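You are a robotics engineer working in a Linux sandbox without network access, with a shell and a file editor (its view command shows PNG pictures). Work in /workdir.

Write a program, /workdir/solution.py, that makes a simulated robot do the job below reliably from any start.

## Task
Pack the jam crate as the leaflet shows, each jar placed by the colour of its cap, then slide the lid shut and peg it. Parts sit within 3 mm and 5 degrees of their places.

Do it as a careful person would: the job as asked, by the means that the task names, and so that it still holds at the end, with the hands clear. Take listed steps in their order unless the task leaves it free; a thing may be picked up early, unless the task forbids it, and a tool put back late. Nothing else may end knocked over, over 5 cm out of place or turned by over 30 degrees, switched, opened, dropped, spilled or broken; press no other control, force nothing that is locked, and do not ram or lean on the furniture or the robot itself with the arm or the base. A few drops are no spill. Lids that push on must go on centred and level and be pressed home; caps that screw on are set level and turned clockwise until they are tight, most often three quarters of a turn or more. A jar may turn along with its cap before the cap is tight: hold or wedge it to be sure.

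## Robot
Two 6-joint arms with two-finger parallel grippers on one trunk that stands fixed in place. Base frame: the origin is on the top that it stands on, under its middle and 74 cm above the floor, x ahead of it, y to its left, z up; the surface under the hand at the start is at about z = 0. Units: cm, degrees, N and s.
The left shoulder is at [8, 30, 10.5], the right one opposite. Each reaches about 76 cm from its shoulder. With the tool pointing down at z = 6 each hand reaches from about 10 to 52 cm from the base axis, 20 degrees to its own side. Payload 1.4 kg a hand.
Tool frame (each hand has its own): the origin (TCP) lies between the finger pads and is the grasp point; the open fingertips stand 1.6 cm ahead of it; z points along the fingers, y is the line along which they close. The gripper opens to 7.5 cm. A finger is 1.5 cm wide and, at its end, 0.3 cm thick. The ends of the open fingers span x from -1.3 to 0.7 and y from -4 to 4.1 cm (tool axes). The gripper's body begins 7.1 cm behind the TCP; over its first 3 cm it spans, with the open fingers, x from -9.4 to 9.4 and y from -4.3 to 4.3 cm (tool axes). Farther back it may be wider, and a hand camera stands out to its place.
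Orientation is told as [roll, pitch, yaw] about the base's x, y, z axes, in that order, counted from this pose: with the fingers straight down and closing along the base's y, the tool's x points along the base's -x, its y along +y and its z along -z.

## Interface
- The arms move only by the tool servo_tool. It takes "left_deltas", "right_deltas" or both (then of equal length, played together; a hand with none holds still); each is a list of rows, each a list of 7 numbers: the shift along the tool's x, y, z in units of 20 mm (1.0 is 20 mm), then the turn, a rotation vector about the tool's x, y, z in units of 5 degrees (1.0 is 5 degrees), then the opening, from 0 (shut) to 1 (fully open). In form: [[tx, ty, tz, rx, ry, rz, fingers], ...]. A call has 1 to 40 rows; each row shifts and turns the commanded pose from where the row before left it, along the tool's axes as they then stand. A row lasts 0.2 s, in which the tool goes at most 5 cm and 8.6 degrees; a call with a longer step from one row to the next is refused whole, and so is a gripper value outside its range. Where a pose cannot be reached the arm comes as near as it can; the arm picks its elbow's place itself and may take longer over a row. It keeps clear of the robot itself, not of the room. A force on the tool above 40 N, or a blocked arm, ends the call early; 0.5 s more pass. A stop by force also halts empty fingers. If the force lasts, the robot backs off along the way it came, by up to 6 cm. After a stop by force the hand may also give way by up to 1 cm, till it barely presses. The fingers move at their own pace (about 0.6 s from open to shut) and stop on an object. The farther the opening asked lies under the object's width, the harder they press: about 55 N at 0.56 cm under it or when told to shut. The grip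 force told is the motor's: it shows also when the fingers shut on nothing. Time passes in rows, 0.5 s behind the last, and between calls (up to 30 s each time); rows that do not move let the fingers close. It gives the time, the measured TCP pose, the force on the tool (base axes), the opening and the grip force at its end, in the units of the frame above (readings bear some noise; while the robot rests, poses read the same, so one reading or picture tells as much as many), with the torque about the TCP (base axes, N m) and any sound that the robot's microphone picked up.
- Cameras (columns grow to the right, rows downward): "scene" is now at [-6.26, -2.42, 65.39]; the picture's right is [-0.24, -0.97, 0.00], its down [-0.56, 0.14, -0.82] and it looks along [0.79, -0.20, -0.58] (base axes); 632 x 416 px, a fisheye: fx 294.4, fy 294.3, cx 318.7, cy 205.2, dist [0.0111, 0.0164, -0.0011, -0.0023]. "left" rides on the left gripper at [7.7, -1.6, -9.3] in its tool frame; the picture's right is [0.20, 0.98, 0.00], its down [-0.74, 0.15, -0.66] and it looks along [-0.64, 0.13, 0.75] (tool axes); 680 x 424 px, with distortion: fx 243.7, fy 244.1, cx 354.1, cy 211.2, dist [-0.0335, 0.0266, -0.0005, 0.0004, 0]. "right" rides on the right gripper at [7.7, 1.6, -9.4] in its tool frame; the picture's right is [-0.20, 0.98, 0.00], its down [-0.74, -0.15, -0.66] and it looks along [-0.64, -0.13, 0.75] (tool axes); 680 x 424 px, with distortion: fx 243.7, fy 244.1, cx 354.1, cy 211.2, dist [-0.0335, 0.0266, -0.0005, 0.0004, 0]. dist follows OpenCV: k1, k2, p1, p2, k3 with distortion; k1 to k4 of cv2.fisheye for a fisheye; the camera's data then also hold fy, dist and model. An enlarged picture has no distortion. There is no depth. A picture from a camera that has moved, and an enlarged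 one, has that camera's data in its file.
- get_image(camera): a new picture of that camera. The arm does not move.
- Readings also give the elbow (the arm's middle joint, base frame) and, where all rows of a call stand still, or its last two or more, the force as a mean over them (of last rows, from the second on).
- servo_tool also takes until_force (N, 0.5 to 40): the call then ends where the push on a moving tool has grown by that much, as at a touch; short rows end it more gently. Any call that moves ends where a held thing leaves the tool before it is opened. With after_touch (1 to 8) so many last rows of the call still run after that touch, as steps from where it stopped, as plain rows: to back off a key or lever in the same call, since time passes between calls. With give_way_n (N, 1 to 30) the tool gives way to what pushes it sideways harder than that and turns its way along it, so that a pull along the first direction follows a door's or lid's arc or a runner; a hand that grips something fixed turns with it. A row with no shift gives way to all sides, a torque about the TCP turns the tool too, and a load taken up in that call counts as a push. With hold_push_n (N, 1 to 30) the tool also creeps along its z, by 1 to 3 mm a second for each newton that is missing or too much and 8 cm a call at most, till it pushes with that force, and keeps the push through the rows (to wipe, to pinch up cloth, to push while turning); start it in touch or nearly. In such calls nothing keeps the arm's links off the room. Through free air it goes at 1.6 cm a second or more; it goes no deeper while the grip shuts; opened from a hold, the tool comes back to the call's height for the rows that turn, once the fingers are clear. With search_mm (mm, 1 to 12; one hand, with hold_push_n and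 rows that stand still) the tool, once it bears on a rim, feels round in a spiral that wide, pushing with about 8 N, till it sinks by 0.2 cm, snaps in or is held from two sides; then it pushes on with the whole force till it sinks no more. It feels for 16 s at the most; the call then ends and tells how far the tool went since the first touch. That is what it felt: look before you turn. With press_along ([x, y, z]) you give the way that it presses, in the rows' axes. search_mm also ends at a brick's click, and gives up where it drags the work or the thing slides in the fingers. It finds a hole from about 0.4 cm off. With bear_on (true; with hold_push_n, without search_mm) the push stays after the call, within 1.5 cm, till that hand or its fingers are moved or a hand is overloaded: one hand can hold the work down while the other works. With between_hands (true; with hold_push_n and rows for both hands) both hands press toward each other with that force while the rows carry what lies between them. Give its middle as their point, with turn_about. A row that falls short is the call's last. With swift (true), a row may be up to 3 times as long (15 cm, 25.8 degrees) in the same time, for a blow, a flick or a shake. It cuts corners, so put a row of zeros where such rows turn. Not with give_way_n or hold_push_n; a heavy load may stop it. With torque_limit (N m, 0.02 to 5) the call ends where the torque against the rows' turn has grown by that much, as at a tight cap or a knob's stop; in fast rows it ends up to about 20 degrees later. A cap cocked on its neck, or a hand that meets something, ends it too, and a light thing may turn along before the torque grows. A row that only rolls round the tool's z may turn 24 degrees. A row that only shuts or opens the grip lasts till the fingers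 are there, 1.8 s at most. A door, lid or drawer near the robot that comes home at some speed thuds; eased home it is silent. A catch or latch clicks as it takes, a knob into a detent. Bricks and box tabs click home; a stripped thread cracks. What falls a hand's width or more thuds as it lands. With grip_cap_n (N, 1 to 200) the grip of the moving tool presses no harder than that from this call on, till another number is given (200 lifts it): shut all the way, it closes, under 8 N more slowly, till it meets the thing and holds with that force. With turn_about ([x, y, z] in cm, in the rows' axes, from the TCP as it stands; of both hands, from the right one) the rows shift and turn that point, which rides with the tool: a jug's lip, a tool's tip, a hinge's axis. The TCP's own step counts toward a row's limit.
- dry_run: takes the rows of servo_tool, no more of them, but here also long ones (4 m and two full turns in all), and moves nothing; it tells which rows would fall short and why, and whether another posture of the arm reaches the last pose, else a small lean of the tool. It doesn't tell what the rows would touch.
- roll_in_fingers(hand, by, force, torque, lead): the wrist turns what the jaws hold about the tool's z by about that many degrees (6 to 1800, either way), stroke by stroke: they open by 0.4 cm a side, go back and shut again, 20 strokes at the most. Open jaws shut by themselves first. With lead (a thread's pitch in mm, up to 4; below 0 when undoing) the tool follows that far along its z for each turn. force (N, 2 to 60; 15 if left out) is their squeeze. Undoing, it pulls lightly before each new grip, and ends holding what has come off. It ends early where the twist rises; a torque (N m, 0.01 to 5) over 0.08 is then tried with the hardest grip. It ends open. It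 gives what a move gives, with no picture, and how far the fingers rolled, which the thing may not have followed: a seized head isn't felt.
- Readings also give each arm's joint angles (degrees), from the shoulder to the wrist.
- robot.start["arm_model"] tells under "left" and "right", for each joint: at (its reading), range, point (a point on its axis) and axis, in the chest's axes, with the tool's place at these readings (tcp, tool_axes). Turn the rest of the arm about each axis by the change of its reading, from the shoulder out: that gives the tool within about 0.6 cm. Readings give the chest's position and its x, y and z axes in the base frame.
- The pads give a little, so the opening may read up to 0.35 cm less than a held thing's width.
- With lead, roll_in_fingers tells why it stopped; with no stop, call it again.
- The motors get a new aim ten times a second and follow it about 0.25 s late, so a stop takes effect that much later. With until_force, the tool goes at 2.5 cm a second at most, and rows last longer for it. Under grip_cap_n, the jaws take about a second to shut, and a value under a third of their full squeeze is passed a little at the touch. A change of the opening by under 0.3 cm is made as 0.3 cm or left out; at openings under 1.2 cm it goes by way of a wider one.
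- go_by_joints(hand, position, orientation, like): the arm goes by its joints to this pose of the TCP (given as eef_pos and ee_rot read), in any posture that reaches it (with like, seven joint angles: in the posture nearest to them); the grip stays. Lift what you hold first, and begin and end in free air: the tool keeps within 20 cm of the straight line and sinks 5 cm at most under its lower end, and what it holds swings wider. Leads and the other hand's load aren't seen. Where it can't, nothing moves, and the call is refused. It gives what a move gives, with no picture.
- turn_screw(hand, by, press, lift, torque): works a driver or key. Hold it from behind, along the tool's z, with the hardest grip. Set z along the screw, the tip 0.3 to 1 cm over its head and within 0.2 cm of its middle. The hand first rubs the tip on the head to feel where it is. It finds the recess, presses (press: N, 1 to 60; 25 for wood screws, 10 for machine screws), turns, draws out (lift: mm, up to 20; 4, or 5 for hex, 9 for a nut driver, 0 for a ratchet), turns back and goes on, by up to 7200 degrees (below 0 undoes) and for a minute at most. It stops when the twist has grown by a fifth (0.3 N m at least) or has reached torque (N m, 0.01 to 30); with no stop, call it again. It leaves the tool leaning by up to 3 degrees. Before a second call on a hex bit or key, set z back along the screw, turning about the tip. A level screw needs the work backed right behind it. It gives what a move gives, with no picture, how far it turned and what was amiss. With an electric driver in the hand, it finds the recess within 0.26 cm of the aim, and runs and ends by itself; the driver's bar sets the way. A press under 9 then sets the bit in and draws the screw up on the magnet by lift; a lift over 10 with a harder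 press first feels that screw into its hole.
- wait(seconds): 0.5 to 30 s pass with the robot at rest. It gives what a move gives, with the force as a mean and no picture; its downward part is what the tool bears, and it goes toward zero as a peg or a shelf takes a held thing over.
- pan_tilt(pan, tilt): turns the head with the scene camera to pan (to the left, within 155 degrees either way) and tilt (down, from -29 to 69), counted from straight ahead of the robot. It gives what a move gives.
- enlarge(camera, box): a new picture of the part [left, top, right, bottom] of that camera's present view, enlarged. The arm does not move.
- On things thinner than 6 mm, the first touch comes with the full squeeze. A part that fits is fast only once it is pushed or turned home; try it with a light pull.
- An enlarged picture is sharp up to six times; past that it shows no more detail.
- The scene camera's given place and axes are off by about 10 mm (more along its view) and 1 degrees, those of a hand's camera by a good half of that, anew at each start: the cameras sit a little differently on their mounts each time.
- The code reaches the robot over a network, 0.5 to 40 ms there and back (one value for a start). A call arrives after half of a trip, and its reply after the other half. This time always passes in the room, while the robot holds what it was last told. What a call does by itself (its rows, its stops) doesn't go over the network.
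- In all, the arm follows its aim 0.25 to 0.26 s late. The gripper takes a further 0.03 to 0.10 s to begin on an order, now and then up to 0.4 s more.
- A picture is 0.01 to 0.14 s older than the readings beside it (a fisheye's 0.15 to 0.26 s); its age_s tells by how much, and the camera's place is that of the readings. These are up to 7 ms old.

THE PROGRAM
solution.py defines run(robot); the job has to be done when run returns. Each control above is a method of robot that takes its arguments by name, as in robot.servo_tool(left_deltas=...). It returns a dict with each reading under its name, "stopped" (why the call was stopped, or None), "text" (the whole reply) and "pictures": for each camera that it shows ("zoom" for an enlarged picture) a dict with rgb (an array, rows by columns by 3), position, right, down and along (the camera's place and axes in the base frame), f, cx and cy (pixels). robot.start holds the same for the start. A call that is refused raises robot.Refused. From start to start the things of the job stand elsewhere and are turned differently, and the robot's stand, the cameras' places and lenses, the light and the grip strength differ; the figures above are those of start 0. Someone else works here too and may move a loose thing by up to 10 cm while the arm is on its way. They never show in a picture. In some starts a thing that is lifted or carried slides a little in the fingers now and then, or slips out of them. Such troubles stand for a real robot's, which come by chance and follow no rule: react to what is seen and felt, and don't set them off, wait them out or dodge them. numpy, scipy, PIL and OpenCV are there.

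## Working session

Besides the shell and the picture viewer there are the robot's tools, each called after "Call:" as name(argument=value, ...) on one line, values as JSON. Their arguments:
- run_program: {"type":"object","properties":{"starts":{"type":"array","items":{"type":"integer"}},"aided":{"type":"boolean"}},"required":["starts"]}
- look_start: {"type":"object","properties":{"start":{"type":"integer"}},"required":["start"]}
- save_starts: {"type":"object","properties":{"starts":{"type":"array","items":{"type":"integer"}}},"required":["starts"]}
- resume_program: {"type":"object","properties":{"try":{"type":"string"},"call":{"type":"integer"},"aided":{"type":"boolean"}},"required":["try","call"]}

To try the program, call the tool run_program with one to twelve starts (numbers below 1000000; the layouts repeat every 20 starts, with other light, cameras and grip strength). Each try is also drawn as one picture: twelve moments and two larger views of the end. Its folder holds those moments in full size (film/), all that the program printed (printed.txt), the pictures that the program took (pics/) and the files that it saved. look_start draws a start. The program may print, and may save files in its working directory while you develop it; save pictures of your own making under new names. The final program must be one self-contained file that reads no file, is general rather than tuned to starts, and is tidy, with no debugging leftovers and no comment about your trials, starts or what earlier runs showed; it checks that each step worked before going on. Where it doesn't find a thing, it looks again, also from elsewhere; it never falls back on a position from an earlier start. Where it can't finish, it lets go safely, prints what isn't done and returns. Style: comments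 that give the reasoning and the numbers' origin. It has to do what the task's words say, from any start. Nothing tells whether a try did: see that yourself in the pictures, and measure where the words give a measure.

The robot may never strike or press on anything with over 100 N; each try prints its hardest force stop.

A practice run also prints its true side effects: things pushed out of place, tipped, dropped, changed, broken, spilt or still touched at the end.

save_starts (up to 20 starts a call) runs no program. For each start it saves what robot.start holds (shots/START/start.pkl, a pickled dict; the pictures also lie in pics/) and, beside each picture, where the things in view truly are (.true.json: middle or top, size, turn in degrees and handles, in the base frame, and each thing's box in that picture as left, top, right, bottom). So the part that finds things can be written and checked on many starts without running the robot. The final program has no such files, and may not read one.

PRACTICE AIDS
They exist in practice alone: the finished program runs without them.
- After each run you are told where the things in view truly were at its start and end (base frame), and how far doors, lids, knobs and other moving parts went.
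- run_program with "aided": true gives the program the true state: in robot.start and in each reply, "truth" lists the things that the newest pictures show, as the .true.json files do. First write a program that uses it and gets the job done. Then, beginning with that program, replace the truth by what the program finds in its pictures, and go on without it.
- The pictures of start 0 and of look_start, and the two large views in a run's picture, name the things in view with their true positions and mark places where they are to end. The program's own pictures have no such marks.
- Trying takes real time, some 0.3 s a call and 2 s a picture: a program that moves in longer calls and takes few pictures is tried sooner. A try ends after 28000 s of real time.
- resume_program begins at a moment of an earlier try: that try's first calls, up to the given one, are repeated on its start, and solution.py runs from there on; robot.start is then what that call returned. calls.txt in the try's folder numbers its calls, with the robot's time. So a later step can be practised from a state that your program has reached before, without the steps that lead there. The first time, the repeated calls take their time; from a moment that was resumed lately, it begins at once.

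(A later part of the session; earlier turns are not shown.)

```bash
cd /workdir && cat src/d_shapes.py src/e_belief.py
```

```text
# ---------------------------------------------------------------- the things' shapes
# The sizes are measured on the parts. Each thing's origin is the middle of its foot.


def block(x0, x1, y0, y1, z0, z1):
    return [(x, y, z) for x in (x0, x1) for y in (y0, y1) for z in (z0, z1)]


def sides(corners):
    return list(zip(corners, corners[1:] + corners[:1]))


def rectangle(x0, x1, y0, y1, z):
    return [(x0, y0, z), (x1, y0, z), (x1, y1, z), (x0, y1, z)]


def block_edges(x0, x1, y0, y1, z0, z1):
    foot, top = rectangle(x0, x1, y0, y1, z0), rectangle(x0, x1, y0, y1, z1)
    return sides(foot) + sides(top) + list(zip(foot, top))


def ring(radius, z, x=0.0, count=32):
    return [(x + radius * np.cos(a), radius * np.sin(a), z) for a in np.linspace(0, 2 * np.pi, count + 1)]


def drum(radius, foot, top):
    return ring(radius, foot, count=12) + ring(radius, top, count=12)


# The crate's +x end is the open one: its wall stops at the sill, under the lips that form the lid's groove.
CRATE_X, CRATE_Y, RIM = 10.5, 7.05, 8.97
INNER_X, INNER_Y, FLOOR = 9.1, 6.06, 0.6
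SILL, LIP = 7.83, 8.45
GUIDE_TOP = 5.0
PEG_X = 9.8
CELL_X, CELL_Y, NOTCH_X = 6.1, 3.05, 3.05
DIVIDER_TALL, DIVIDER_THICK = 5.2, 0.3
LID_X, LID_Y, LID_THICK, LID_HOLE_X = 9.75, 6.4, 0.5, 9.05
HANDLE = (0.25, 5.25, -0.78, 0.78, LID_THICK, 2.3)
JAR_RADIUS, JAR_TALL, CAP_RADIUS, CAP_FOOT = 2.7, 6.8, 2.5, 5.6
PEG_TALL, PEG_RADIUS, HEAD_RADIUS, HEAD_FOOT = 3.7, 0.4, 0.8, 2.1
TRAY_FLOOR = 0.4


def crate_shape():
    X, Y, x, y = CRATE_X, CRATE_Y, INNER_X, INNER_Y
    lines = sides(rectangle(-X, X, -Y, Y, 0)) + sides(rectangle(-x, x, -y, y, FLOOR)) + [ring(0.45, SILL, PEG_X)]
    lines += [((-X, -Y, RIM), (-X, Y, RIM)), ((-x, -y, RIM), (-x, y, RIM)),
              ((X, -y, SILL), (X, y, SILL)), ((x, -y, SILL), (x, y, SILL))]
    for s in (1, -1):
        lines += [((-X, s * Y, RIM), (X, s * Y, RIM)), ((-x, s * y, RIM), (X, s * y, RIM)),
                  ((X, s * y, RIM), (X, s * Y, RIM)), ((-x, s * y, LIP), (X, s * y, LIP)),
                  ((-x, s * y, SILL), (x, s * y, SILL))]
        lines += [((end * X, s * Y, 0), (end * X, s * Y, RIM)) for end in (1, -1)]
        lines += [((end * x, s * y, FLOOR), (end * x, s * y, SILL)) for end in (1, -1)]
    return Shape(lines, [block(-X, X, -Y, Y, 0, FLOOR), block(-X, X, y, Y, 0, RIM), block(-X, X, -Y, -y, 0, RIM),
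                         block(-X, -x, -Y, Y, 0, RIM), block(x, X, -Y, Y, 0, SILL)])


def divider_shape(half, cuts, cut_foot, cut_top):
    """A plate in the x-z plane with cuts 0.4 wide, whose mouths flare to 1.0."""
    t, tall, lines = DIVIDER_THICK / 2, DIVIDER_TALL, []
    for y in (t, -t):
        for z in (0, tall):
            open_here = cuts if z in (cut_foot, cut_top) else ()
            stops = [0.35 - half] + [x + s for x in open_here for s in (-0.5, 0.5)] + [half - 0.35]
            lines += [((a, y, z), (b, y, z)) for a, b in zip(stops[::2], stops[1::2])]
        lines += [((x, y, 0.35), (x, y, tall - 0.35)) for x in (half, -half)]
        lines += [((x + s, y, cut_foot + 0.3), (x + s, y, cut_top - 0.3)) for x in cuts for s in (0.2, -0.2)]
    return Shape(lines, [block(-half, half, -t, t, 0, tall)])


def lid_shape():
    """The nose, at -x, is narrowed by 0.4 a side over 0.8."""
    def edge(z):
        return [(LID_X, LID_Y, z), (0.8 - LID_X, LID_Y, z), (-LID_X, LID_Y - 0.4, z),
                (-LID_X, 0.4 - LID_Y, z), (0.8 - LID_X, -LID_Y, z), (LID_X, -LID_Y, z)]
    return Shape(sides(edge(0)) + sides(edge(LID_THICK)) + block_edges(*HANDLE) + [ring(0.45, LID_THICK, LID_HOLE_X)],
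                 [edge(0) + edge(LID_THICK), block(*HANDLE)])


def jar_shape():
    drums = [(JAR_RADIUS, 0.3, 4.6), (CAP_RADIUS, CAP_FOOT, JAR_TALL - 0.1)]
    return Shape([ring(CAP_RADIUS, JAR_TALL - 0.1), ring(2.08, JAR_TALL - 0.03), ring(CAP_RADIUS, CAP_FOOT),
                  ring(JAR_RADIUS, 0.25)],
                 [drum(JAR_RADIUS, 0.2, 4.8), drum(CAP_RADIUS, 4.8, JAR_TALL - 0.1)], drums)


def peg_shape():
    drums = [(PEG_RADIUS, 0.3, HEAD_FOOT), (HEAD_RADIUS, HEAD_FOOT, PEG_TALL - 0.3)]
    return Shape([ring(HEAD_RADIUS, PEG_TALL - 0.3), ring(0.5, PEG_TALL), ring(HEAD_RADIUS, HEAD_FOOT),
                  ring(PEG_RADIUS, 0.1)], [drum(*drums[0]), drum(*drums[1]) + ring(0.5, PEG_TALL, count=12)], drums)


def finger_shape(gap):
    """Both fingers in the tool's frame: wedges, straight on the camera's side and flaring on the far one."""
    lines, solids = [], [block(-9.4, 2.0, -7, 7, -14, -7.1)]
    for s in (1, -1):
        far = [(x, s * (gap / 2 + 0.045 * (1.6 - z)), z)
               for x, z in ((-0.36, 1.6), (-1.49, 0.6), (-2.55, -0.6), (-3.77, -2.1), (-4.95, -3.5))]
        near = [(0.7 + 0.008 * (1.6 - z), s * (gap / 2 + thick), z)
                for thick, z in ((0.276, 1.6), (0.457, 0.6), (0.648, -0.6), (0.896, -1.5), (1.312, -2.5), (1.8, -3.7))]
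        tip = (0.7, s * gap / 2, 1.6)
        lines += list(zip(far, far[1:])) + list(zip(near, near[1:])) + [(tip, far[0]), (tip, near[0])]
        root = [(x, s * (gap / 2 + y), -7.1) for x in (0.8, -8.5) for y in (0.2, 3.2)]
        for part in (near[:4] + far[:4], near[3:] + far[3:] + root):
            solids.append(part + [(x, s * gap / 2, z) for x, _, z in part if x > 0] +
                          [(x, y + 0.25 * s, z) for x, y, z in part if x < 0])
    return Shape(lines, solids)


def limb_shape(joints, radius):
    """An arm, roughly, as far as it hides things: a bar from each of these points to the next."""
    cube = np.array(block(*[-radius, radius] * 3)) * 0.7
    ball = np.vstack([cube, np.eye(3) * radius, -np.eye(3) * radius])
    return Shape([], [np.vstack([a + ball, b + ball]) for a, b in zip(joints, joints[1:])])


def tray_shape(x, y, tall):
    """The straight parts of a tray's rim; its corners are rounded over 2 cm."""
    lines = []
    z = tall - 0.1
    for inset in (0, 0.4):
        lines += [((2 - x, s * (y - inset), z), (x - 2, s * (y - inset), z)) for s in (1, -1)]
        lines += [((s * (x - inset), 2 - y, z), (s * (x - inset), y - 2, z)) for s in (1, -1)]
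    return Shape(lines, [block(-x, x, -y, y, 0, TRAY_FLOOR), block(-x, x, y - 0.4, y, 0, tall - 0.1),
                         block(-x, x, -y, 0.4 - y, 0, tall - 0.1), block(x - 0.4, x, -y, y, 0, tall - 0.1),
                         block(-x, 0.4 - x, -y, y, 0, tall - 0.1)])


def joined(pieces):
    """One shape from (shape, pose) pairs."""
    return Shape([carry(T, line) for shape, T in pieces for line in shape.lines],
                 [carry(T, solid) for shape, T in pieces for solid in shape.solids])


# ---------------------------------------------------------------- what the robot believes


class Belief:
    """One Kalman filter over all small errors: those of the cameras, of the arms and of the things' poses.

    The readings are some degrees off, so every picture also serves to calibrate the arm that took it.
    """

    def __init__(self):
        self.x, self.spread = np.zeros(0), np.zeros((0, 0))

    def add(self, sigmas):
        part = len(self.x) + np.arange(len(sigmas))
        self.x, self.spread = np.pad(self.x, (0, len(part))), np.pad(self.spread, (0, len(part)))
        self.fade(part, 0.0, sigmas)
        return part

    def fade(self, part, keep, sigmas):
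        """Forget all but the share keep of what is known about these unknowns."""
        self.x[part] *= keep
        self.spread[part] *= keep
        self.spread[:, part] *= keep
        self.loosen(part, np.sqrt(1 - keep**2) * np.asarray(sigmas, float))

    def loosen(self, part, sigmas):
        self.spread[part, part] += np.square(sigmas)

    def slopes(self, function, parts):
        here = function(self.x)
        slopes = np.zeros((len(here), len(self.x)))
        for i in np.unique(parts):
            x = self.x.copy()
            x[i] += 0.01
            slopes[:, i] = (function(x) - here) / 0.01
        return slopes

    def learn(self, slopes, stiffness, pull):
        """Take in a measurement in information form, which may leave some directions unmeasured."""
        link = self.spread @ slopes.T
        gain = link @ np.linalg.inv(np.eye(len(pull)) + stiffness @ slopes @ link)
        self.x = self.x + gain @ pull
        self.spread = self.spread - gain @ stiffness @ link.T
        self.spread = (self.spread + self.spread.T) / 2

    def assume(self, function, parts, sigmas):
        """Take in that function(x) is zero within sigmas."""
        stiffness = np.diag(1 / np.square(sigmas))
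        self.learn(self.slopes(function, parts), stiffness, -stiffness @ function(self.x))


class Frame:
    """A pose that is known up to a small error and rides on a parent (None: on the table)."""

    def __init__(self, belief, parent=None, rest=None, sigmas=(0,) * 6):
        self.belief, self.parent, self.rest = belief, parent, rest
        self.own = belief.add(sigmas)

    @property
    def parts(self):
        return self.own if self.parent is None else np.r_[self.own, self.parent.parts]

    def pose(self, x=None):
        x = self.belief.x if x is None else x
        T = self.rest @ nudge(x[self.own])
        return T if self.parent is None else self.parent.pose(x) @ T

    def seen_from(self, other, x=None):
        return self.pose(x) if other is None else inverse(other.pose(x)) @ self.pose(x)

    def linked(self, other):
        """The pose as seen from the other frame, and how it changes with the unknowns."""
        T = self.seen_from(other)
        back = inverse(T)
        parts = self.parts if other is None else np.r_[self.parts, other.parts]
        return T, self.belief.slopes(lambda x: six_of(back @ self.seen_from(other, x)), parts)

    def put(self, parent, T, sigmas):
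        self.parent, self.rest = parent, T
        self.belief.fade(self.own, 0.0, sigmas)

    def loosen(self, sigmas):
        self.belief.loosen(self.own, sigmas)

    def respin(self, angle):
        """Turn the frame of a symmetrical thing about its z."""
        spin = flat(0, 0, 0, angle)
        self.rebase(self.parent, self.seen_from(self.parent) @ spin,
                    np.kron(np.eye(2), spin[:3, :3].T) @ self.linked(self.parent)[1])

    def hang_on(self, parent):
        """Ride on another parent from now on, with all that is known so far."""
        self.rebase(parent, *self.linked(parent))

    def rebase(self, parent, rest, slopes):
        change = np.eye(len(self.belief.x))
        change[self.own] = slopes
        self.belief.spread = change @ self.belief.spread @ change.T
        self.belief.x[self.own] = 0
        self.parent, self.rest = parent, rest

    def assume(self, other, miss, sigmas):
        """Take in that miss(pose as seen from other) is zero within sigmas."""
        parts = self.parts if other is None else np.r_[self.parts, other.parts]
        self.belief.assume(lambda x: np.array(miss(self.seen_from(other, x)), float), parts, sigmas)


class Thing(Frame):
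    """A frame with a shape; roughness tells how many times less exact than usual that shape is."""

    def __init__(self, belief, name, shape, roughness=1.0):
        super().__init__(belief)
        self.name, self.shape, self.roughness = name, shape, roughness


# Bevels and shading shift the edges that a picture shows by about 0.3 mm, however sharp it is.
FIT_FLOOR = np.diag(np.square([0.03, 0.03, 0.03, 0.12, 0.12, 0.12]))


class Fit:
    """A thing's pose in one picture; accept() hands it to the belief.

    leeway (six sigmas) lets the thing have moved; share tells how much of its outline was found.
    """

    def __init__(self, thing, camera, picture, screens, leeway=(0,) * 6):
        self.thing, self.leeway = thing, leeway
        T, self.slopes = thing.linked(camera)
        floor = FIT_FLOOR * thing.roughness**2
        self.prior = self.slopes @ thing.belief.spread @ self.slopes.T + np.diag(np.square(leeway)) + floor
        # An outline that shows half a pixel too wide makes a small thing seem nearer.
        eye = inverse(T)[:3, 3] - thing.shape.corners.mean(0)
        blur = np.r_[eye, 0, 0, 0] * (0.03 + 0.5 * length(eye) / picture.focus[0]) / np.ptp(thing.shape.corners, axis=0).max()
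        self.floor = floor + np.outer(blur, blur)
        sight = Sight(picture, thing.shape, lambda x: T @ nudge(x), lambda x: screens)
        self.shift, self.spread, (self.share, self.count) = search(sight, self.prior)
        self.oddness = float(self.shift @ np.linalg.solve(self.prior, self.shift))
        self.pose = T @ nudge(self.shift)

    def accept(self):
        self.thing.loosen(self.leeway)
        sharp = np.linalg.inv(self.spread)
        stiffness = sharp - np.linalg.inv(self.prior)
        blunt = np.linalg.inv(np.eye(6) + stiffness @ self.floor)
        self.thing.belief.learn(self.slopes, blunt @ stiffness, blunt @ sharp @ self.shift)
```

```bash
cd /workdir && cat src/f_arm.py src/g_find.py
```

```text
# ---------------------------------------------------------------- moving an arm

FULL_GAP = 7.5


class Trouble(Exception):
    """A step did not work as planned."""


class Arm:
    """One arm. Its poses are true ones, as far as the belief knows the errors of its readings."""

    # The unexplained rest of the arm's error; it is a new one after some 8 cm of travel.
    SLACK = [0.08] * 3 + [0.15] * 3

    def __init__(self, robot, belief, side):
        self.robot, self.belief, self.side = robot, belief, side
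        self.chain = Chain(robot.start, side)
        self.base, self.tip = belief.add([0.6] * 3 + [0.5] * 3), belief.add([0.25] * 3 + [0.2] * 3)
        self.offsets, self.sag, self.slack = belief.add([1.7] * 6), belief.add([0.6] * 6), belief.add(self.SLACK)
        self.parts = np.r_[self.base, self.tip, self.offsets, self.sag, self.slack]
        # Each joint comes to rest at its aim + bias - friction * direction + give * lever of the load.
        # All three are learnt on the way; the load is counted in jars and the lever in units of 10 cm.
        self.lag = np.array([[0, 0.24, 0], [0.1, 0.55, 0.16], [0, 0.52, 0.13], [0.1, 0.38, 1.2], [0, 0.42, 1.1], [0, 0.33, 0]])
        self.lag_spread = np.array([np.diag([0.25, 0.12, 0.3 * give]) ** 2 for give in self.lag[:, 2]])
        self.angles, self.opening, self.held, self.load = None, 1.0, None, 0.0
        self.read(robot.start)
        self.aim, self.aim_known = self.reading, False
        self.mount = inverse(self.reading) @ Picture(robot.start["pictures"][side]).told
        self.camera = Frame(belief, self, self.mount, [0.35, 0.4, 0.75, 0.2, 0.2, 0.3])
        self.fingers = Thing(belief, "fingers", None)
        self.fingers.put(self, np.eye(4), (0,) * 6)

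    def read(self, reply):
        side = self.side
        turned = Rotation.from_euler("xyz", reply[side + "_ee_rot"], degrees=True).as_matrix()
        self.gap = reply[side + "_finger_gap"]
        self.force = np.array(reply[side + "_force"], float)
        reading = pose(reply[side + "_eef_pos"], turned @ DOWN)
        guess = np.array(reply[side + "_joint angles"], float)[self.chain.real]
        if self.angles is not None:
            way = six_of(inverse(self.reading) @ reading)
            self.belief.fade(self.slack, np.exp(-length(way[:3]) / 8 - length(way[3:]) / 30), self.SLACK)
        angles = self.chain.solve(reading, guess)
        self.reading, self.angles = reading, guess if angles is None else angles

    def pose_at(self, angles, x):
        """The true pose at these readings: the joints are off by constants and bend under the hand's weight."""
        bent = self.chain.forward(angles + x[self.offsets] + x[self.sag] * self.chain.levers(angles, (-3, 0, -14)))[0]
        return nudge(x[self.base]) @ bent @ nudge(x[self.tip] + x[self.slack])

    def pose(self, x=None):
        return self.pose_at(self.angles, self.belief.x if x is None else x)

    def angles_for(self, T, guess=None):
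        """The readings at which the tool truly has pose T, or None."""
        angles = self.chain.solve(T, self.chain.seed(T) if guess is None else guess)
        for _ in range(3):
            if angles is None:
                return None
            wanted = self.chain.forward(angles)[0] @ inverse(self.pose_at(angles, self.belief.x)) @ T
            angles = self.chain.solve(wanted, angles)
        return angles

    def room(self, *poses):
        """The least room on the way through these poses, in degrees to a joint limit; below 0 if out of reach.

        The hand and its camera also have to stay clear of the head's pole and of the arm's own foot.
        """
        angles, least = None, 90.0
        for T in poses:
            angles = self.angles_for(T, angles)
            if angles is None or self.chain.room(angles) < 0:
                return -90.0
            told = self.chain.forward(angles)[0]
            *camera, height = carry(told, (8.5, 0, -9.3))
            gap = min(length(camera) - 5.5, length(camera - self.chain.foot) - 8 + max(0, height - 20),
                      length(told[:2, 3] - self.chain.foot) - 13)
            least = min(least, self.chain.room(angles), 10 * gap)
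        return least

    def eased(self, T, pivot=None, radius=0.0):
        """Pose T, tipped outward about pivot as far as the wrist needs it high up, and raised
        so that nothing within radius of the pivot dips."""
        pivot = T[:3, 3] if pivot is None else pivot
        bearing = np.radians(self.chain.bearing(T[:3, 3]))
        for tilt in range(0, 36, 2):
            tipped = turn(tilt * np.array([np.sin(bearing), -np.cos(bearing), 0]))
            W = pose(pivot + [0, 0, radius * np.sin(np.radians(tilt))], tipped) @ pose(-pivot) @ T
            if self.room(W) > 2.5:
                return W
        raise Trouble(f"the {self.side} arm does not reach {T[:3, 3].round(1)}")

    def limbs(self):
        """The arm from its shoulder to its hand's camera, in the tool's frame."""
        T, _, points = self.chain.forward(self.angles)
        return limb_shape([*carry(inverse(T), points[1:5]), np.array([-4.4, 0, -13]), np.array([6, 0, -13])], 4.6)

    def look(self):
        return Picture(self.robot.get_image(camera=self.side)["pictures"][self.side])

    def play(self, aims, **options):
        """Send the aims as rows. A call that ends early leaves the true aim unknown."""
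        for first in range(0, len(aims), 40):
            rows = []
            for T in aims[first:first + 40]:
                step = six_of(inverse(self.aim) @ T)
                rows.append([*map(float, step[:3] / 2), *map(float, step[3:] / 5), self.opening])
                self.aim = T
            reply = self.robot.servo_tool(**{self.side + "_deltas": rows}, **options)
            self.read(reply)
            if reply["stopped"] or "out of reach" in reply["text"]:
                self.aim, self.aim_known = self.reading, False
                raise Trouble(f"the {self.side} arm stopped: {reply['stopped'] or 'out of reach'}")

    def pin_aim(self):
        """In free air: set the aim outright, since rows only add to it."""
        if not self.aim_known:
            turned = Rotation.from_matrix(self.reading[:3, :3] @ DOWN).as_euler("xyz", degrees=True)
            self.aim, self.aim_known = self.reading, True
            self.read(self.robot.go_by_joints(hand=self.side, position=self.reading[:3, 3].tolist(),
                                              orientation=turned.tolist()))

    def follow(self, path, learn=False, load=None):
        """Pass through rows of joint angles, each joint aimed ahead by its friction and its give.

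        A new load is taken up or handed over within the first three rows.
        """
        aims, ways, last = [], np.zeros(6), self.angles
        old, self.load = self.load, self.load if load is None else load
        for row, angles in enumerate(path):
            # A joint that has under 0.12 degrees to go is better left sticking where it is.
            moves = np.abs(angles - last) > 0.12
            ways, last = np.where(moves, np.sign(angles - last), ways), np.where(moves, angles, last)
            borne = self.load + (old - self.load) * max(0, 1 - (row + 1) / min(3, len(path)))
            causes = np.c_[np.ones(6), -ways, borne * self.chain.levers(angles, (0, 0, 3.5))]
            aimed = np.clip(angles - (self.lag * causes).sum(1), *(self.chain.limits + [0.3, -0.3]).T)
            aims += between(aims[-1] if aims else self.aim, self.chain.forward(aimed)[0], 4.8, 8.3)
        travel = np.abs(path[-1] - self.angles)
        self.play(aims)
        if learn and self.aim_known:
            self.learn_lag(self.angles - aimed, causes, travel)

    def learn_lag(self, lags, causes, travel):
        """A Kalman filter for each joint; its landings scatter by 0.17 degrees."""
        for j, slope in enumerate(causes):
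            self.lag_spread[j, 0, 0] += 0.03**2 + (0.004 * min(travel.max(), 30)) ** 2
            miss = lags[j] - slope @ self.lag[j]
            if travel[j] > 0.8 and abs(miss) < 1.5:
                gain = self.lag_spread[j] @ slope / (slope @ self.lag_spread[j] @ slope + 0.17**2)
                self.lag[j] += gain * miss
                self.lag_spread[j] -= np.outer(gain, slope @ self.lag_spread[j])

    def path_to(self, poses, angles=None):
        path, angles = [], self.angles if angles is None else angles
        for T in poses:
            angles = self.angles_for(T, angles)
            if angles is None or self.chain.room(angles) < -1.0:
                raise Trouble(f"the {self.side} arm does not reach {T[:3, 3].round(1)}")
            path.append(angles)
        return path

    def go(self, *poses, pace=1.5, learn=True, load=None):
        """Move along straight lines, pace cm a row."""
        stops = [self.pose(), *poses]
        way = [T for a, b in zip(stops, stops[1:]) for T in between(a, b, pace, 3 * pace)]
        self.follow(self.path_to(way), learn, load)

    def settle(self, T, tolerance, radius=3.0):
        """Try for a pose till it is met within tolerance; the joints stick and jump by about 1 mm."""
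        for _ in range(4):
            miss = six_of(inverse(self.pose()) @ T)
            if length(np.r_[miss[:3], radius * np.radians(miss[3:]) / 2]) < tolerance:
                return
            self.go(T)

    def swing(self, T, pace=3.0):
        """Move far in free air. Going by the joints stays within their limits, which a straight line may not."""
        self.pin_aim()
        goal = self.angles_for(T)
        if goal is None or self.chain.room(goal) < -1.0:
            raise Trouble(f"the {self.side} arm does not reach {T[:3, 3].round(1)}")
        poses = [self.chain.forward(self.angles + share * (goal - self.angles))[0] for share in np.linspace(0, 1, 6)]
        count = 1 + sum(len(between(a, b, pace / 5, pace / 2.2)) for a, b in zip(poses, poses[1:])) * 3 // 10
        shares = (1 - np.cos(np.linspace(0, np.pi, count + 1)[1:])) / 2
        self.follow([self.angles + share * (goal - self.angles) for share in shares], learn=True)

    def set_gap(self, gap, **options):
        self.opening = float(np.clip(gap / FULL_GAP, 0, 1))
        self.play([self.aim], **options)


def between(A, B, stride, swing):
    """Poses on the straight way from A to B, at most stride cm and swing degrees apart."""
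    shift, spin = B[:3, 3] - A[:3, 3], turn_of(inverse(A) @ B)
    count = max(1, int(np.ceil(max(length(shift) / stride, length(spin) / swing))))
    return [pose(A[:3, 3] + shift * k / count, A[:3, :3] @ turn(spin * k / count)) for k in range(1, count + 1)]


# ---------------------------------------------------------------- finding things from the head


class Head:
    def __init__(self, robot, belief):
        self.robot = robot
        self.mount = Frame(belief, None, np.eye(4), [0.8, 0.8, 2.0, 0.8, 0.8, 0.8])
        self.camera = Frame(belief, self.mount, np.eye(4))
        self.wide = None

    def turn_to(self, pan, tilt):
        self.robot.pan_tilt(pan=pan, tilt=tilt)
        self.robot.wait(seconds=0.5)
        self.wide = Picture(self.robot.get_image(camera="scene")["pictures"]["scene"])
        self.mount.rest = self.wide.told

    def look(self, centre, radius):
        """An enlarged picture of all that stands within radius of a place on the table."""
        around = np.array(ring(radius, 0) + ring(0.8 * radius, 9)) + [centre[0], centre[1], 0]
        pixels = self.wide.pixels(carry(inverse(self.wide.told), around))
        half = min(np.ptp(pixels, axis=0).max(), self.wide.size.min() - 2) / 2
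        middle = np.clip((pixels.min(0) + pixels.max(0)) / 2, half, self.wide.size - 1 - half)
        box = [int(v) for v in (*(middle - half), *(middle + half))]
        picture = Picture(self.robot.enlarge(camera="scene", box=box)["pictures"]["zoom"])
        # An enlargement looks along its own axis; the small error allowed for stands for the lens.
        self.camera.put(self.mount, inverse(self.wide.told) @ picture.told, [0.03, 0.03, 0.15, 0.06, 0.06, 0.06])
        return picture


def sweep(picture, camera, shape, z, area, yaws, count):
    """The likeliest upright poses of a shape in an area (x from, to, y from, to), best first."""
    back, found = inverse(camera), []
    # Within a tile of 12 cm the same edges stay in view; steps of 0.6 cm are about 3 px.
    steps = np.arange(-6, 6.1, 0.6)
    shifts = np.array([(x, y, 0) for x in steps for y in steps])
    middles = [np.linspace(low + 6, high - 6, max(1, int(np.ceil((high - low) / 12))))
               for low, high in (area[:2], area[2:])]
    for x in middles[0]:
        for y in middles[1]:
            for yaw in yaws:
                T = back @ flat(x, y, z, yaw)
                points, directions, _ = shape.samples(picture, T, 3)
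                if len(points) < 12:
                    continue
                thin = slice(None, None, 1 + len(points) // 110)
                _, normals = outline(picture, T, points[thin], directions[thin])
                marks = nearness(picture, carry(T, points[thin]) + (shifts @ back[:3, :3].T)[:, None], normals, 2.5)
                grid = marks.reshape(len(steps), -1).astype(np.float32)
                peaks = np.flatnonzero((grid == cv2.dilate(grid, np.ones((3, 3)))).ravel())
                found += [(marks[i], x + shifts[i, 0], y + shifts[i, 1], yaw) for i in peaks[np.argsort(-marks[peaks])[:6]]]
    best = []
    for _, x, y, yaw in sorted(found, reverse=True):
        if all(np.hypot(x - a, y - b) > 1.5 or abs(wrap(yaw - c)) > 12 for a, b, c in best):
            best.append((x, y, yaw))
            if len(best) == count:
                break
    return [flat(x, y, z, yaw) for x, y, yaw in best]


def colour_at(picture, points):
    """Hue, saturation and brightness of the more vivid half of these points (glints are pale)."""
    rgb = picture.sample(picture.pixels(points)[None], picture.rgb)
    hsv = cv2.cvtColor(rgb.astype(np.float32) / 255, cv2.COLOR_RGB2HSV)[0]
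    vivid = np.median(rgb[0, hsv[:, 1] >= np.median(hsv[:, 1])], axis=0)
    return cv2.cvtColor(vivid[None, None].astype(np.float32) / 255, cv2.COLOR_RGB2HSV)[0, 0]
```

```bash
cd /workdir && cat src/h_job.py
```

```text
# ---------------------------------------------------------------- the job

# The leaflet's cells, as (cell along the crate from its closed end, side): with the open end
# to the right, red, yellow and purple go into the far row and then green, orange and blue into the near one.
# Each row's middle jar comes last, since the fingers that set an end jar down need its room.
CELLS = {"red": (-1, 1), "purple": (1, 1), "yellow": (0, 1), "green": (-1, -1), "blue": (1, -1), "orange": (0, -1)}
CAP_HUES = {"red": 4, "yellow": 47, "purple": 275, "green": 121, "orange": 29, "blue": 218}

UPRIGHT = np.array([1.0, 1.0, 0.03, 0.1, 0.1, 3.0])  # sigmas of a thing that stands about where it is thought
NUDGED = np.array([0.12, 0.12, 0, 0, 0, 0.6])  # how far rubbing parts may have pushed the crate
WORK_YAW = -90.0  # the crate is packed with its open end toward the parts tray, where the lid has room
CLEAR_Z = 10.2  # carried things pass at this height, over the crate's rim and the jars


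class Lost(Trouble):
    """A thing is not where it was believed to be."""


class Part(Thing):
    """A thing to be fitted: by which arm, how it is gripped and where it belongs in the crate."""

    def __init__(self, belief, name, shape, arm, grip, width, opening, place, holder=None):
        super().__init__(belief, name, shape)
        self.arm, self.grip, self.width, self.opening = arm, grip, width, opening
        self.place, self.holder, self.fitted = place, holder, False
        self.round = bool(shape.drums)
        self.weight = 1.0 if "jar" in name else 0.25 if name == "lid" else 0.0
        self.radius = float(np.abs(shape.corners[:, :2]).max())


def grip_pose(x, tip_z, lean, heading=180.0):
    """The tool in a thing's frame, with the middle of its fingertips at x and tip_z."""
    T = tool_pose((x, 0, tip_z), heading, lean)
    return T @ pose((-0.15, 0, -1.6))


class Job:
    def __init__(self, robot):
        belief = self.belief = Belief()
        self.head = Head(robot, belief)
        self.right, self.left = right, left = Arm(robot, belief, "right"), Arm(robot, belief, "left")
        self.crate = Thing(belief, "crate", crate_shape())
        self.parts_tray = Thing(belief, "parts tray", tray_shape(14, 13.5, 2.2), 8)
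        self.jar_tray = Thing(belief, "jar tray", tray_shape(9, 13.5, 1.6), 8)
        self.long = Part(belief, "long divider", divider_shape(9, (-NOTCH_X, NOTCH_X), 2.6, DIVIDER_TALL), right,
                         grip_pose(0, DIVIDER_TALL - 2.0, 15), DIVIDER_THICK, 2.4,
                         flat(0, 0, FLOOR), flat(0, 10.5, TRAY_FLOOR))
        # A short divider is gripped off its middle, where the long one will cross it.
        self.shorts = [Part(belief, f"short divider {n + 1}", divider_shape(5.95, (0,), 0, 2.6), right,
                            grip_pose(2.1, DIVIDER_TALL - 1.8, 20), DIVIDER_THICK, 2.0,
                            flat(side * NOTCH_X, 0, FLOOR, -90), flat(side * 6.8, 5.0, TRAY_FLOOR))
                       for n, side in enumerate((-1, 1))]
        # Between a cap and the high closed end there is no room for a finger, so there the fingers
        # stand upright across the cell's diagonal, their flaring sides toward the crate's middle.
        self.jars = [Part(belief, f"{colour} jar", jar_shape(), left,
                          grip_pose(0, JAR_TALL - (0.9 if along > 0 else 1.1), 0 if along < 0 else 20, 0),
                          2 * CAP_RADIUS, 6.6, flat(along * CELL_X, side * CELL_Y, FLOOR, -45 * side if along < 0 else 90))
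                     for colour, (along, side) in CELLS.items()]
        self.lid = Part(belief, "lid", lid_shape(), right, grip_pose(1.8, LID_THICK + 0.45, 15), 1.56, 4.0,
                        flat(CRATE_X - LID_X, 0, SILL + 0.02), flat(-2.2, -5.5, 1.8))
        self.peg = Part(belief, "peg", peg_shape(), right, grip_pose(0, PEG_TALL - 1.25, 15), 2 * HEAD_RADIUS, 4.0,
                        flat(PEG_X, 0, SILL + LID_THICK - HEAD_FOOT), flat(10.8, -6.0, TRAY_FLOOR))
        self.kit = [self.long, *self.shorts, self.lid, self.peg]
        self.things = [self.crate, self.parts_tray, self.jar_tray, *self.kit, *self.jars]
        for arm in (right, left):
            arm.fingers.shape = finger_shape(arm.gap)
            self.match(arm.fingers, arm.camera, Picture(robot.start["pictures"][arm.side]))

    # ------------------------------------------------------------ looking

    def screens(self, camera, thing):
        """All that may stand between a camera and a thing."""
        screens = [(t.shape, t.seen_from(camera), 0.03) for t in self.things if t is not thing and t.rest is not None]
        for arm in (self.right, self.left):
            hand = arm.fingers.seen_from(camera)
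            if thing is not arm.fingers:
                screens.append((finger_shape(arm.gap), hand, 0.1))
            if camera is not arm.camera:
                screens.append((arm.limbs(), hand, 0.0))
        return screens

    def fit(self, thing, camera, picture, leeway=(0,) * 6):
        return Fit(thing, camera, picture, self.screens(camera, thing), leeway)

    def match(self, thing, camera, picture, leeway=(0,) * 6, guessed=False):
        """Correct the belief by how a thing shows in a picture. Tells whether it was seen.

        Where the thing's place was only guessed, the picture says nothing about the camera's.
        """
        fit = self.fit(thing, camera, picture, leeway)
        if fit.count < 12 or fit.share < 0.62 or fit.oddness > 35:
            return False
        if guessed:
            thing.loosen([30, 30, 0, 0, 0, 0 if thing.shape.drums else 60])
        fit.accept()
        return True

    def see(self, arm, *needed, aids=()):
        """Take a picture with a hand's camera; aids are further things that help to place that camera."""
        picture = arm.look()
        for thing in aids:
            self.match(thing, arm.camera, picture)
        for thing in needed:
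            if not self.match(thing, arm.camera, picture):
                raise Lost(f"the {thing.name} is not where it should be")

    def oversee(self, *things):
        """A second view from the head, which sees lengths that the hand's camera sees end-on."""
        corners = np.vstack([carry(thing.pose(), thing.shape.corners) for thing in things])[:, :2]
        centre = (corners.min(0) + corners.max(0)) / 2
        picture = self.head.look(centre, 1.5 + np.linalg.norm(corners - centre, axis=1).max())
        return [self.match(thing, self.head.camera, picture) for thing in things]

    def park(self, arm):
        arm.swing(arm.eased(tool_pose((25, 39 if arm is self.left else -39, 17), 0, 10)))

    def find(self, thing, overview, z, area, yaws):
        """Search an area in the head's overview, then make sure in a close picture."""
        guesses = []
        for T in sweep(overview, self.head.camera.pose(), thing.shape, z, area, yaws, 4):
            thing.put(None, T, UPRIGHT)
            fit = self.fit(thing, self.head.camera, overview)
            guesses.append((fit.share - 0.002 * fit.oddness, T))
        T = max(guesses, key=lambda guess: guess[0])[1]
        picture = self.head.look(T[:2, 3], 3 + np.linalg.norm(thing.shape.corners[:, :2], axis=1).max())
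        shares = []
        for flip in (0, 180):
            thing.put(None, T @ flat(0, 0, 0, flip), UPRIGHT)
            shares.append(self.fit(thing, self.head.camera, picture).share)
        thing.put(None, T @ flat(0, 0, 0, 180 * int(np.argmax(shares))), UPRIGHT)
        if not self.match(thing, self.head.camera, picture, guessed=True):
            thing.rest = None
            raise Lost(f"the {thing.name} is not to be seen")
        return picture

    def survey(self):
        """With both hands out of the way, find everything from the head."""
        self.park(self.right)
        self.park(self.left)
        self.head.turn_to(0, 58)
        overview = self.head.look((32, 0), 45)
        self.find(self.crate, overview, 0, (18, 42, -12, 18), range(0, 360, 5))
        rim = self.parts_tray.shape
        self.parts_tray.shape = joined([(rim, np.eye(4))] + [(part.shape, part.holder) for part in self.kit])
        try:
            picture = self.find(self.parts_tray, overview, 0, (20, 44, -40, -10), range(0, 360, 4))
        finally:
            self.parts_tray.shape = rim
        for part in self.kit:
            part.put(self.parts_tray, part.holder, [0.15, 0.15, 0.03, 0.5, 0.1, 0.6])
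        for part in self.kit:
            self.match(part, self.head.camera, picture)
        self.find(self.jar_tray, overview, 0, (20, 44, 12, 38), range(0, 180, 4))
        self.find_jars(self.head.look(self.jar_tray.pose()[:2, 3], 20), self.jars)

    def find_jars(self, picture, jars):
        """Find all jar-like outlines and give each jar the one whose cap has its colour."""
        camera, probe = self.head.camera, jars[0]
        x, y = self.jar_tray.pose()[:2, 3]
        cap = np.array([point for radius in (0.5, 1.2, 1.8, 2.2) for point in ring(radius, JAR_TALL, count=12)])
        for jar in jars:
            jar.rest = None
        spots = []
        for T in sweep(picture, camera.pose(), probe.shape, TRAY_FLOOR, (x - 18, x + 18, y - 18, y + 18), [0], 16):
            probe.put(None, T, [0.5, 0.5, 0.03, 0.1, 0.1, 0.01])
            fit = self.fit(probe, camera, picture)
            spots.append((T, fit.share, colour_at(picture, carry(fit.pose, cap))))
        probe.rest = None
        costs = np.array([[abs(wrap(hue - CAP_HUES[jar.name.split()[0]])) / 25 + 4 * (1 - share) + 5 * max(0, 0.45 - vivid)
                           for _, share, (hue, vivid, _) in spots] for jar in jars])
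        for row, column in zip(*linear_sum_assignment(costs)):
            if costs[row, column] > 2.2:
                raise Lost(f"the {jars[row].name} is not to be seen")
            jars[row].put(None, spots[column][0], [0.6, 0.6, 0.03, 0.1, 0.1, 0.01])
        for jar in jars:
            self.match(jar, camera, picture, guessed=True)

    # ------------------------------------------------------------ bringing the crate round

    def work_place(self):
        """Where the crate can turn freely between the trays, near enough for both hands."""
        def free(point):
            gaps = [length(point) - 5.5]
            for thing in self.things:
                if thing is not self.crate and thing.parent is None and thing.rest is not None:
                    local = carry(inverse(thing.pose()), (*point, 0))[:2]
                    gaps.append(length(np.maximum(np.abs(local) - np.abs(thing.shape.corners[:, :2]).max(0), 0)))
            return min(gaps) - np.hypot(CRATE_X, CRATE_Y)
        points = [np.array([x, y]) for x in np.arange(22, 27, 0.5) for y in np.arange(-5, 9, 0.25)]
        return max(points, key=lambda point: min(free(point), 1.2) - 0.12 * length(point - (23, 2.5)))

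    def drag_plan(self, place):
        """The arm, the grip on a wall and the crate's poses that bring it farthest toward its work pose."""
        start = self.crate.pose()
        yaw, spin = yaw_of(start), wrap(WORK_YAW - yaw_of(start))
        wall_y, wall_x = (CRATE_Y + INNER_Y) / 2, (CRATE_X + INNER_X) / 2
        walls = [flat(0, wall_y), flat(0, -wall_y), flat(-wall_x, 0, 0, 90)]
        for share in (1, 0.6, 0.3, 0):
            steps = int(np.ceil(abs(share * spin) / 20))
            poses = [flat(*start[:2, 3], 0, yaw), flat(*place, 0, yaw)]
            poses += [flat(*place, 0, yaw + share * spin * (k + 1) / steps) for k in range(steps)]
            plans = []
            for arm in (self.right, self.left):
                for wall in walls:
                    for heading in (0, 180):
                        grip = wall @ grip_pose(0, RIM - 2.6, 12, heading)
                        tools = [pose((0, 0, 4)) @ poses[0] @ grip] + [T @ grip for T in poses] + [pose((0, 0, 4)) @ poses[-1] @ grip]
                        plans.append((arm.room(*tools), arm, grip, poses))
            best = max(plans, key=lambda plan: plan[0])
            if best[0] > 4:
                return best[1:]
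        raise Trouble("no grip on the crate is in reach")

    def bring_crate(self):
        for _ in range(4):
            place = self.work_place()
            now = self.crate.pose()
            if length(now[:2, 3] - place) < 1.5 and abs(wrap(yaw_of(now) - WORK_YAW)) < 4:
                return
            arm, grip, poses = self.drag_plan(place)
            self.view_crate(arm)
            arm.set_gap(3.2)
            arm.swing(arm.eased(pose((0, 0, 7)) @ self.crate.pose() @ grip))
            self.see(arm, self.crate)
            arm.go(arm.eased(pose((0, 0, 3.8)) @ self.crate.pose() @ grip))
            self.see(arm, self.crate)
            arm.go(self.crate.pose() @ grip, pace=1.0)
            arm.set_gap(0)
            if not 0.6 < arm.gap < 1.7:
                raise Lost("the fingers missed the crate's wall")
            self.crate.hang_on(arm)
            arm.go(*[T @ grip for T in poses[1:]], pace=1.2, learn=False)
            now = self.crate.pose()
            self.crate.put(None, flat(*now[:2, 3], 0, yaw_of(now)), UPRIGHT * [0.5, 0.5, 1, 1, 1, 1])
            arm.set_gap(3.2)
            arm.go(arm.eased(pose((0, 0, 4)) @ arm.pose()), arm.eased(pose((0, 0, 7)) @ arm.pose()))
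            self.see(arm, self.crate)
            self.view_crate(arm)
            self.park(arm)
        raise Trouble("the crate does not come round")

    def view_crate(self, arm):
        """Look at the whole crate from the arm's own side."""
        centre = self.crate.pose()[:3, 3]
        heading = arm.chain.bearing(centre)
        arm.opening = 1.0
        arm.swing(arm.eased(flat(*centre[:2], 0, heading) @ tool_pose((-7, 0, 18), 0, 15)))
        self.see(arm, self.crate)
```

```bash
cd /workdir && cat src/i_steps.py; cat e3.py
```

```text
    # ------------------------------------------------------------ picking up

    def aids_for(self, part):
        """Large things near a part, which tell where the camera is before the part itself is sought."""
        if part in self.jars:
            return [jar for jar in self.jars if jar is not part and not jar.fitted]
        return [other for other in (self.lid,) if other is not part and not other.fitted]

    def approach(self, part, T):
        """The tool's poses for a part at T: a first look from 8 cm, a second just over it, and the grip."""
        grip = T @ part.grip
        return [part.arm.eased(pose((0, 0, 8.5)) @ grip), pose((0, 0, 3.0)) @ grip, grip]

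    def lifted(self, part, T, tool):
        """The tool's pose that has a part, now at T, high enough to be carried."""
        rise = pose((0, 0, CLEAR_Z - T[2, 3]))
        return part.arm.eased(rise @ tool, (rise @ T)[:3, 3], part.radius)

    def choose_grip(self, part):
        """Turn a symmetrical part's frame so that its grip lies best in reach."""
        def merit(spin):
            T = part.pose() @ flat(0, 0, 0, spin)
            try:
                first, second, grip = self.approach(part, T)
                lean = length(turn_of(inverse(grip) @ self.lifted(part, T, grip)))
                return min(part.arm.room(grip, second), 15) - lean / 2 - abs(spin) / 100
            except Trouble:
                return -180
        spins = (0,) if part is self.lid else (0, 180) if "divider" in part.name else range(-160, 181, 20)
        part.respin(max(spins, key=merit))

    def pick(self, part):
        arm = part.arm
        self.choose_grip(part)
        arm.opening = part.opening / FULL_GAP
        arm.swing(self.approach(part, part.pose())[0])
        self.see(arm, part, aids=self.aids_for(part))
        arm.go(self.approach(part, part.pose())[1])
        self.see(arm, part)
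        arm.go(part.pose() @ part.grip, pace=0.8)
        arm.settle(part.pose() @ part.grip, 0.15)
        self.see(arm, part)
        arm.set_gap(0)
        if abs(arm.gap - part.width + 0.1) > 0.25 + 0.03 * part.width:
            raise Lost(f"the fingers missed the {part.name}")
        self.take_in_hand(part)
        arm.go(pose((0, 0, 2.6)) @ arm.pose(), pace=0.6, learn=False, load=part.weight)
        arm.go(self.lifted(part, part.pose(), arm.pose()))
        self.see(arm, part)

    def take_in_hand(self, part):
        """The shut fingers centre a part and lay it flat against their pads."""
        arm = part.arm
        arm.held = part
        part.hang_on(arm)
        part.loosen([0.04, 0.3, 0.04, 2.0, 0.4, 0.01 if part.round else 2.0])
        middle = carry(part.grip, (0, 0, 1.0))
        part.assume(arm, lambda T: (carry(T, middle)[1], T[1, 2], 0 if part.round else T[1, 0]), (0.04, 0.01, 0.006))

    # ------------------------------------------------------------ putting in

    def tool_for(self, part, offset):
        """The tool's pose that has the held part at its place, moved by offset (six numbers, the crate's axes)."""
        T = pose(part.place[:3, 3] + offset[:3], turn(offset[3:]) @ part.place[:3, :3])
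        return self.crate.pose() @ T @ inverse(part.seen_from(part.arm))

    def offset(self, part):
        """How far a part is from its place: a shift and a turn in the crate's axes."""
        T = part.seen_from(self.crate)
        return np.r_[T[:3, 3] - part.place[:3, 3], turn_of(T[:3, :3] @ part.place[:3, :3].T)]

    def hover(self, part, offset):
        T = self.tool_for(part, np.array(offset, float))
        return part.arm.eased(T, (T @ part.seen_from(part.arm))[:3, 3], part.radius)

    def bring(self, part):
        """Carry a part over its place, stopping short of it where the camera has all the crate in view."""
        arm = part.arm
        over = self.hover(part, (0, 0, CLEAR_Z - part.place[2, 3], 0, 0, 0))
        arm.swing(pose(2.5 * over[:3, 0] * [1, 1, 0]) @ over, pace=2.2)
        self.see(arm, part, self.crate)

    def look_at(self, part):
        """Measure a held part against the crate. It may have slid in the fingers or pushed the crate."""
        part.loosen([0.05, 0.01, 0.05, 0.1, 0.5, 0.01] if part.round else [0.05, 0.01, 0.05, 0.2, 0.8, 0.1])
        self.see(part.arm, part, self.crate)
        self.oversee(self.crate, part)

    def line_up(self, part, goal, tolerance):
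        """Hold a part at an offset from its place, till it looks to be within tolerance of it."""
        arm = part.arm
        arm.go(self.hover(part, goal), pace=0.6)
        self.look_at(part)
        arm.settle(self.hover(part, goal), tolerance, part.radius)

    def height(self, part):
        """How far the highest corner of a part's foot is over its place."""
        corners = part.shape.corners
        foot = corners[corners[:, 2] < corners[:, 2].min() + 0.01]
        return float((carry(part.seen_from(self.crate), foot) - carry(part.place, foot))[:, 2].max())

    def sink(self, part, edge, aside, sway):
        """Lower a part past an edge that lies this far over its place. Tells whether it got past.

        The arm is a spring of 2 N per mm, so aiming 6 mm beyond the edge presses with 12 N at most.
        If the part catches, it is rubbed about on the edge with half of that.
        """
        arm = part.arm
        goal = np.array(aside, float) + [0, 0, edge - 0.6, 0, 0, 0]
        for size in (0, 0.7, 1.0, 1.3):
            if size:
                phases = np.linspace(0, 2 * np.pi, 31)[1:]
                rubs = [goal + [0, 0, 0.25, 0, 0, 0] + size * np.array([sway[0] * np.sin(2 * a), sway[1] * np.sin(3 * a),
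                                                                       0, 0, 0, sway[2] * np.sin(a)]) for a in phases]
                arm.follow(arm.path_to([self.tool_for(part, rub) for rub in rubs]))
            arm.go(self.tool_for(part, goal), pace=0.3, learn=False)
            if self.height(part) < edge - 0.3:
                return True
        return False

    def enter(self, part, edge, tolerance, aside=(0,) * 6, sway=(0.25, 0.25, 0)):
        """Get a part past an edge; where it stays caught, lift it off, measure again and retry."""
        for _ in range(5):
            self.line_up(part, np.array(aside, float) + [0, 0, edge + 0.45, 0, 0, 0], tolerance)
            entered = self.sink(part, edge, aside, sway)
            self.crate.loosen(NUDGED)
            if entered:
                return
        raise Trouble(f"the {part.name} does not go in")

    def seat(self, part, aside=(0,) * 6):
        """Set a part down on its place with a light push."""
        for push in (0.15, 1.0):
            part.arm.go(self.tool_for(part, np.array(aside, float) - [0, 0, push, 0, 0, 0]), pace=0.5, learn=False)
            if self.offset(part)[2] < 0.4:
                return part.arm.follow([part.arm.angles] * 3, load=0.0)
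        raise Trouble(f"the {part.name} does not go down")

    def let_go(self, part, gap):
        arm = part.arm
        arm.set_gap(gap)
        arm.held = None
        part.put(self.crate, part.place, [0.15, 0.15, 0.1, 0.5, 0.5, 0.01 if part.round else 0.7])
        self.crate.loosen(NUDGED)
        arm.go(pose((0, 0, 2.5)) @ arm.pose(), pace=0.8, learn=False)
        T = arm.pose()
        arm.go(arm.eased(pose((0, 0, 16 - T[2, 3]) + 2.5 * T[:3, 0] * [1, 1, 0]) @ T))
        self.see(arm, self.crate, part)
        part.fitted = True

    def fit_divider(self, part):
        self.pick(part)
        self.bring(part)
        self.insert_divider(part)

    def insert_divider(self, part):
        # Square to the walls a divider has 1 mm of play; turned askew it passes the rim with 4 mm.
        skew = 16 if part is self.long else 20
        skew = max(skew, -skew, key=lambda angle: part.arm.room(self.hover(part, (0, 0, RIM, 0, 0, angle))))
        self.enter(part, RIM - FLOOR, 0.2, (0, 0, 0, 0, 0, skew))
        edge = GUIDE_TOP - FLOOR if part is self.long else DIVIDER_TALL
        part.arm.go(self.hover(part, (0, 0, edge + 0.7, 0, 0, skew)), pace=0.5, learn=False)
        if part is self.long:
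            self.enter(part, edge, 0.08, sway=(0, 0.25, 1.3))
        else:
            self.enter(part, edge, 0.15, sway=(0.25, 0, 0))
            part.arm.go(self.hover(part, (0, 0, DIVIDER_TALL / 2, 0, 0, 0)), pace=0.5, learn=False)
        self.seat(part)
        self.let_go(part, part.opening)

    def fit_jar(self, part):
        self.pick(part)
        self.bring(part)
        self.insert_jar(part)

    def insert_jar(self, part):
        inward = -np.sign(part.place[:2, 3].round())
        self.enter(part, RIM - FLOOR, 0.2, (*0.25 * inward, 0, 0, 0, 0))
        self.enter(part, DIVIDER_TALL, 0.15)
        self.line_up(part, (0, 0, 0.7, 0, 0, 0), 0.1)
        self.seat(part)
        # Round a middle jar the fingers open till their backs, 0.45 thick, have its neighbours in their places.
        self.let_go(part, part.width + 0.35 if inward[0] else 2 * (CELL_X - CAP_RADIUS - 0.45))

    # ------------------------------------------------------------ closing

    def lid_offset(self, depth, aside=0.0, rise=0.0, dip=0.0):
        """The lid's offset when its nose is this deep in the crate and dips by an angle."""
        return np.array([2 * LID_X - depth, aside, rise + LID_X * np.sin(np.radians(dip)), 0, -dip, 0])

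    def lid_depth(self):
        return 2 * LID_X - self.offset(self.lid)[0]

    def fit_lid(self, lid):
        self.pick(lid)
        lid.arm.swing(self.hover(lid, self.lid_offset(-2.0, rise=2.0)), pace=2.2)
        self.insert_lid(lid)

    def start_lid(self, lid):
        """Get the nose into the grooves, which leave it 1 mm of play up and down. Tells whether it is in.

        It comes a little high, touches the lips and slides down them onto the sill; failing that it is rubbed about.
        """
        arm = lid.arm
        self.line_up(lid, self.lid_offset(-0.7, 0, 0.15, 1.0), 0.08)
        way = [self.lid_offset(0.3, 0, 0.15, 1.0), self.lid_offset(0.5, 0, -0.1, 1.0), self.lid_offset(0.7, 0, 0, 1.0)]
        arm.go(*[self.tool_for(lid, goal) for goal in way], pace=0.1, learn=False)
        for size in (0.25, 0.35, 0.45):
            if self.lid_depth() > 0.45:
                break
            rubs = [self.lid_offset(0.55, 0.6 * size * np.sin(3 * a), size * np.sin(2 * a), 1.0)
                    for a in np.linspace(0, 2 * np.pi, 37)[1:]]
            arm.follow(arm.path_to([self.tool_for(lid, rub) for rub in rubs + way[-1:]]))
        if self.lid_depth() > 0.45:
            arm.go(self.tool_for(lid, self.lid_offset(1.8, 0, 0, 0.5)), pace=0.3, learn=False)
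        self.crate.loosen(NUDGED)
        self.look_at(lid)
        return self.lid_depth() > 1.1

    def insert_lid(self, lid):
        arm = lid.arm
        self.look_at(lid)
        if not any(self.start_lid(lid) for _ in range(6)):
            raise Trouble("the lid does not enter its grooves")
        for depth in (6, 12, 18.5, 2 * LID_X + 0.4):
            arm.go(self.tool_for(lid, self.lid_offset(depth)), pace=0.6, learn=False, load=0.0)
            self.crate.loosen(NUDGED)
            self.look_at(lid)
        self.let_go(lid, lid.opening)

    def fit_peg(self, peg):
        self.pick(peg)
        self.bring(peg)
        self.insert_peg(peg)

    def insert_peg(self, peg):
        self.enter(peg, HEAD_FOOT, 0.06, sway=(0.25, 0.25, 0))
        self.seat(peg)
        self.let_go(peg, peg.opening)


def run(robot):
    j=Job(robot); j.survey(); j.bring_crate()
    for p in (j.long,*j.shorts): j.fit_divider(p)
    j.park(j.right); j.view_crate(j.left)
    for p in j.jars: j.fit_jar(p)
    j.park(j.left); j.fit_lid(j.lid); j.fit_peg(j.peg); j.park(j.right); j.oversee(j.crate,j.lid,j.peg)
```

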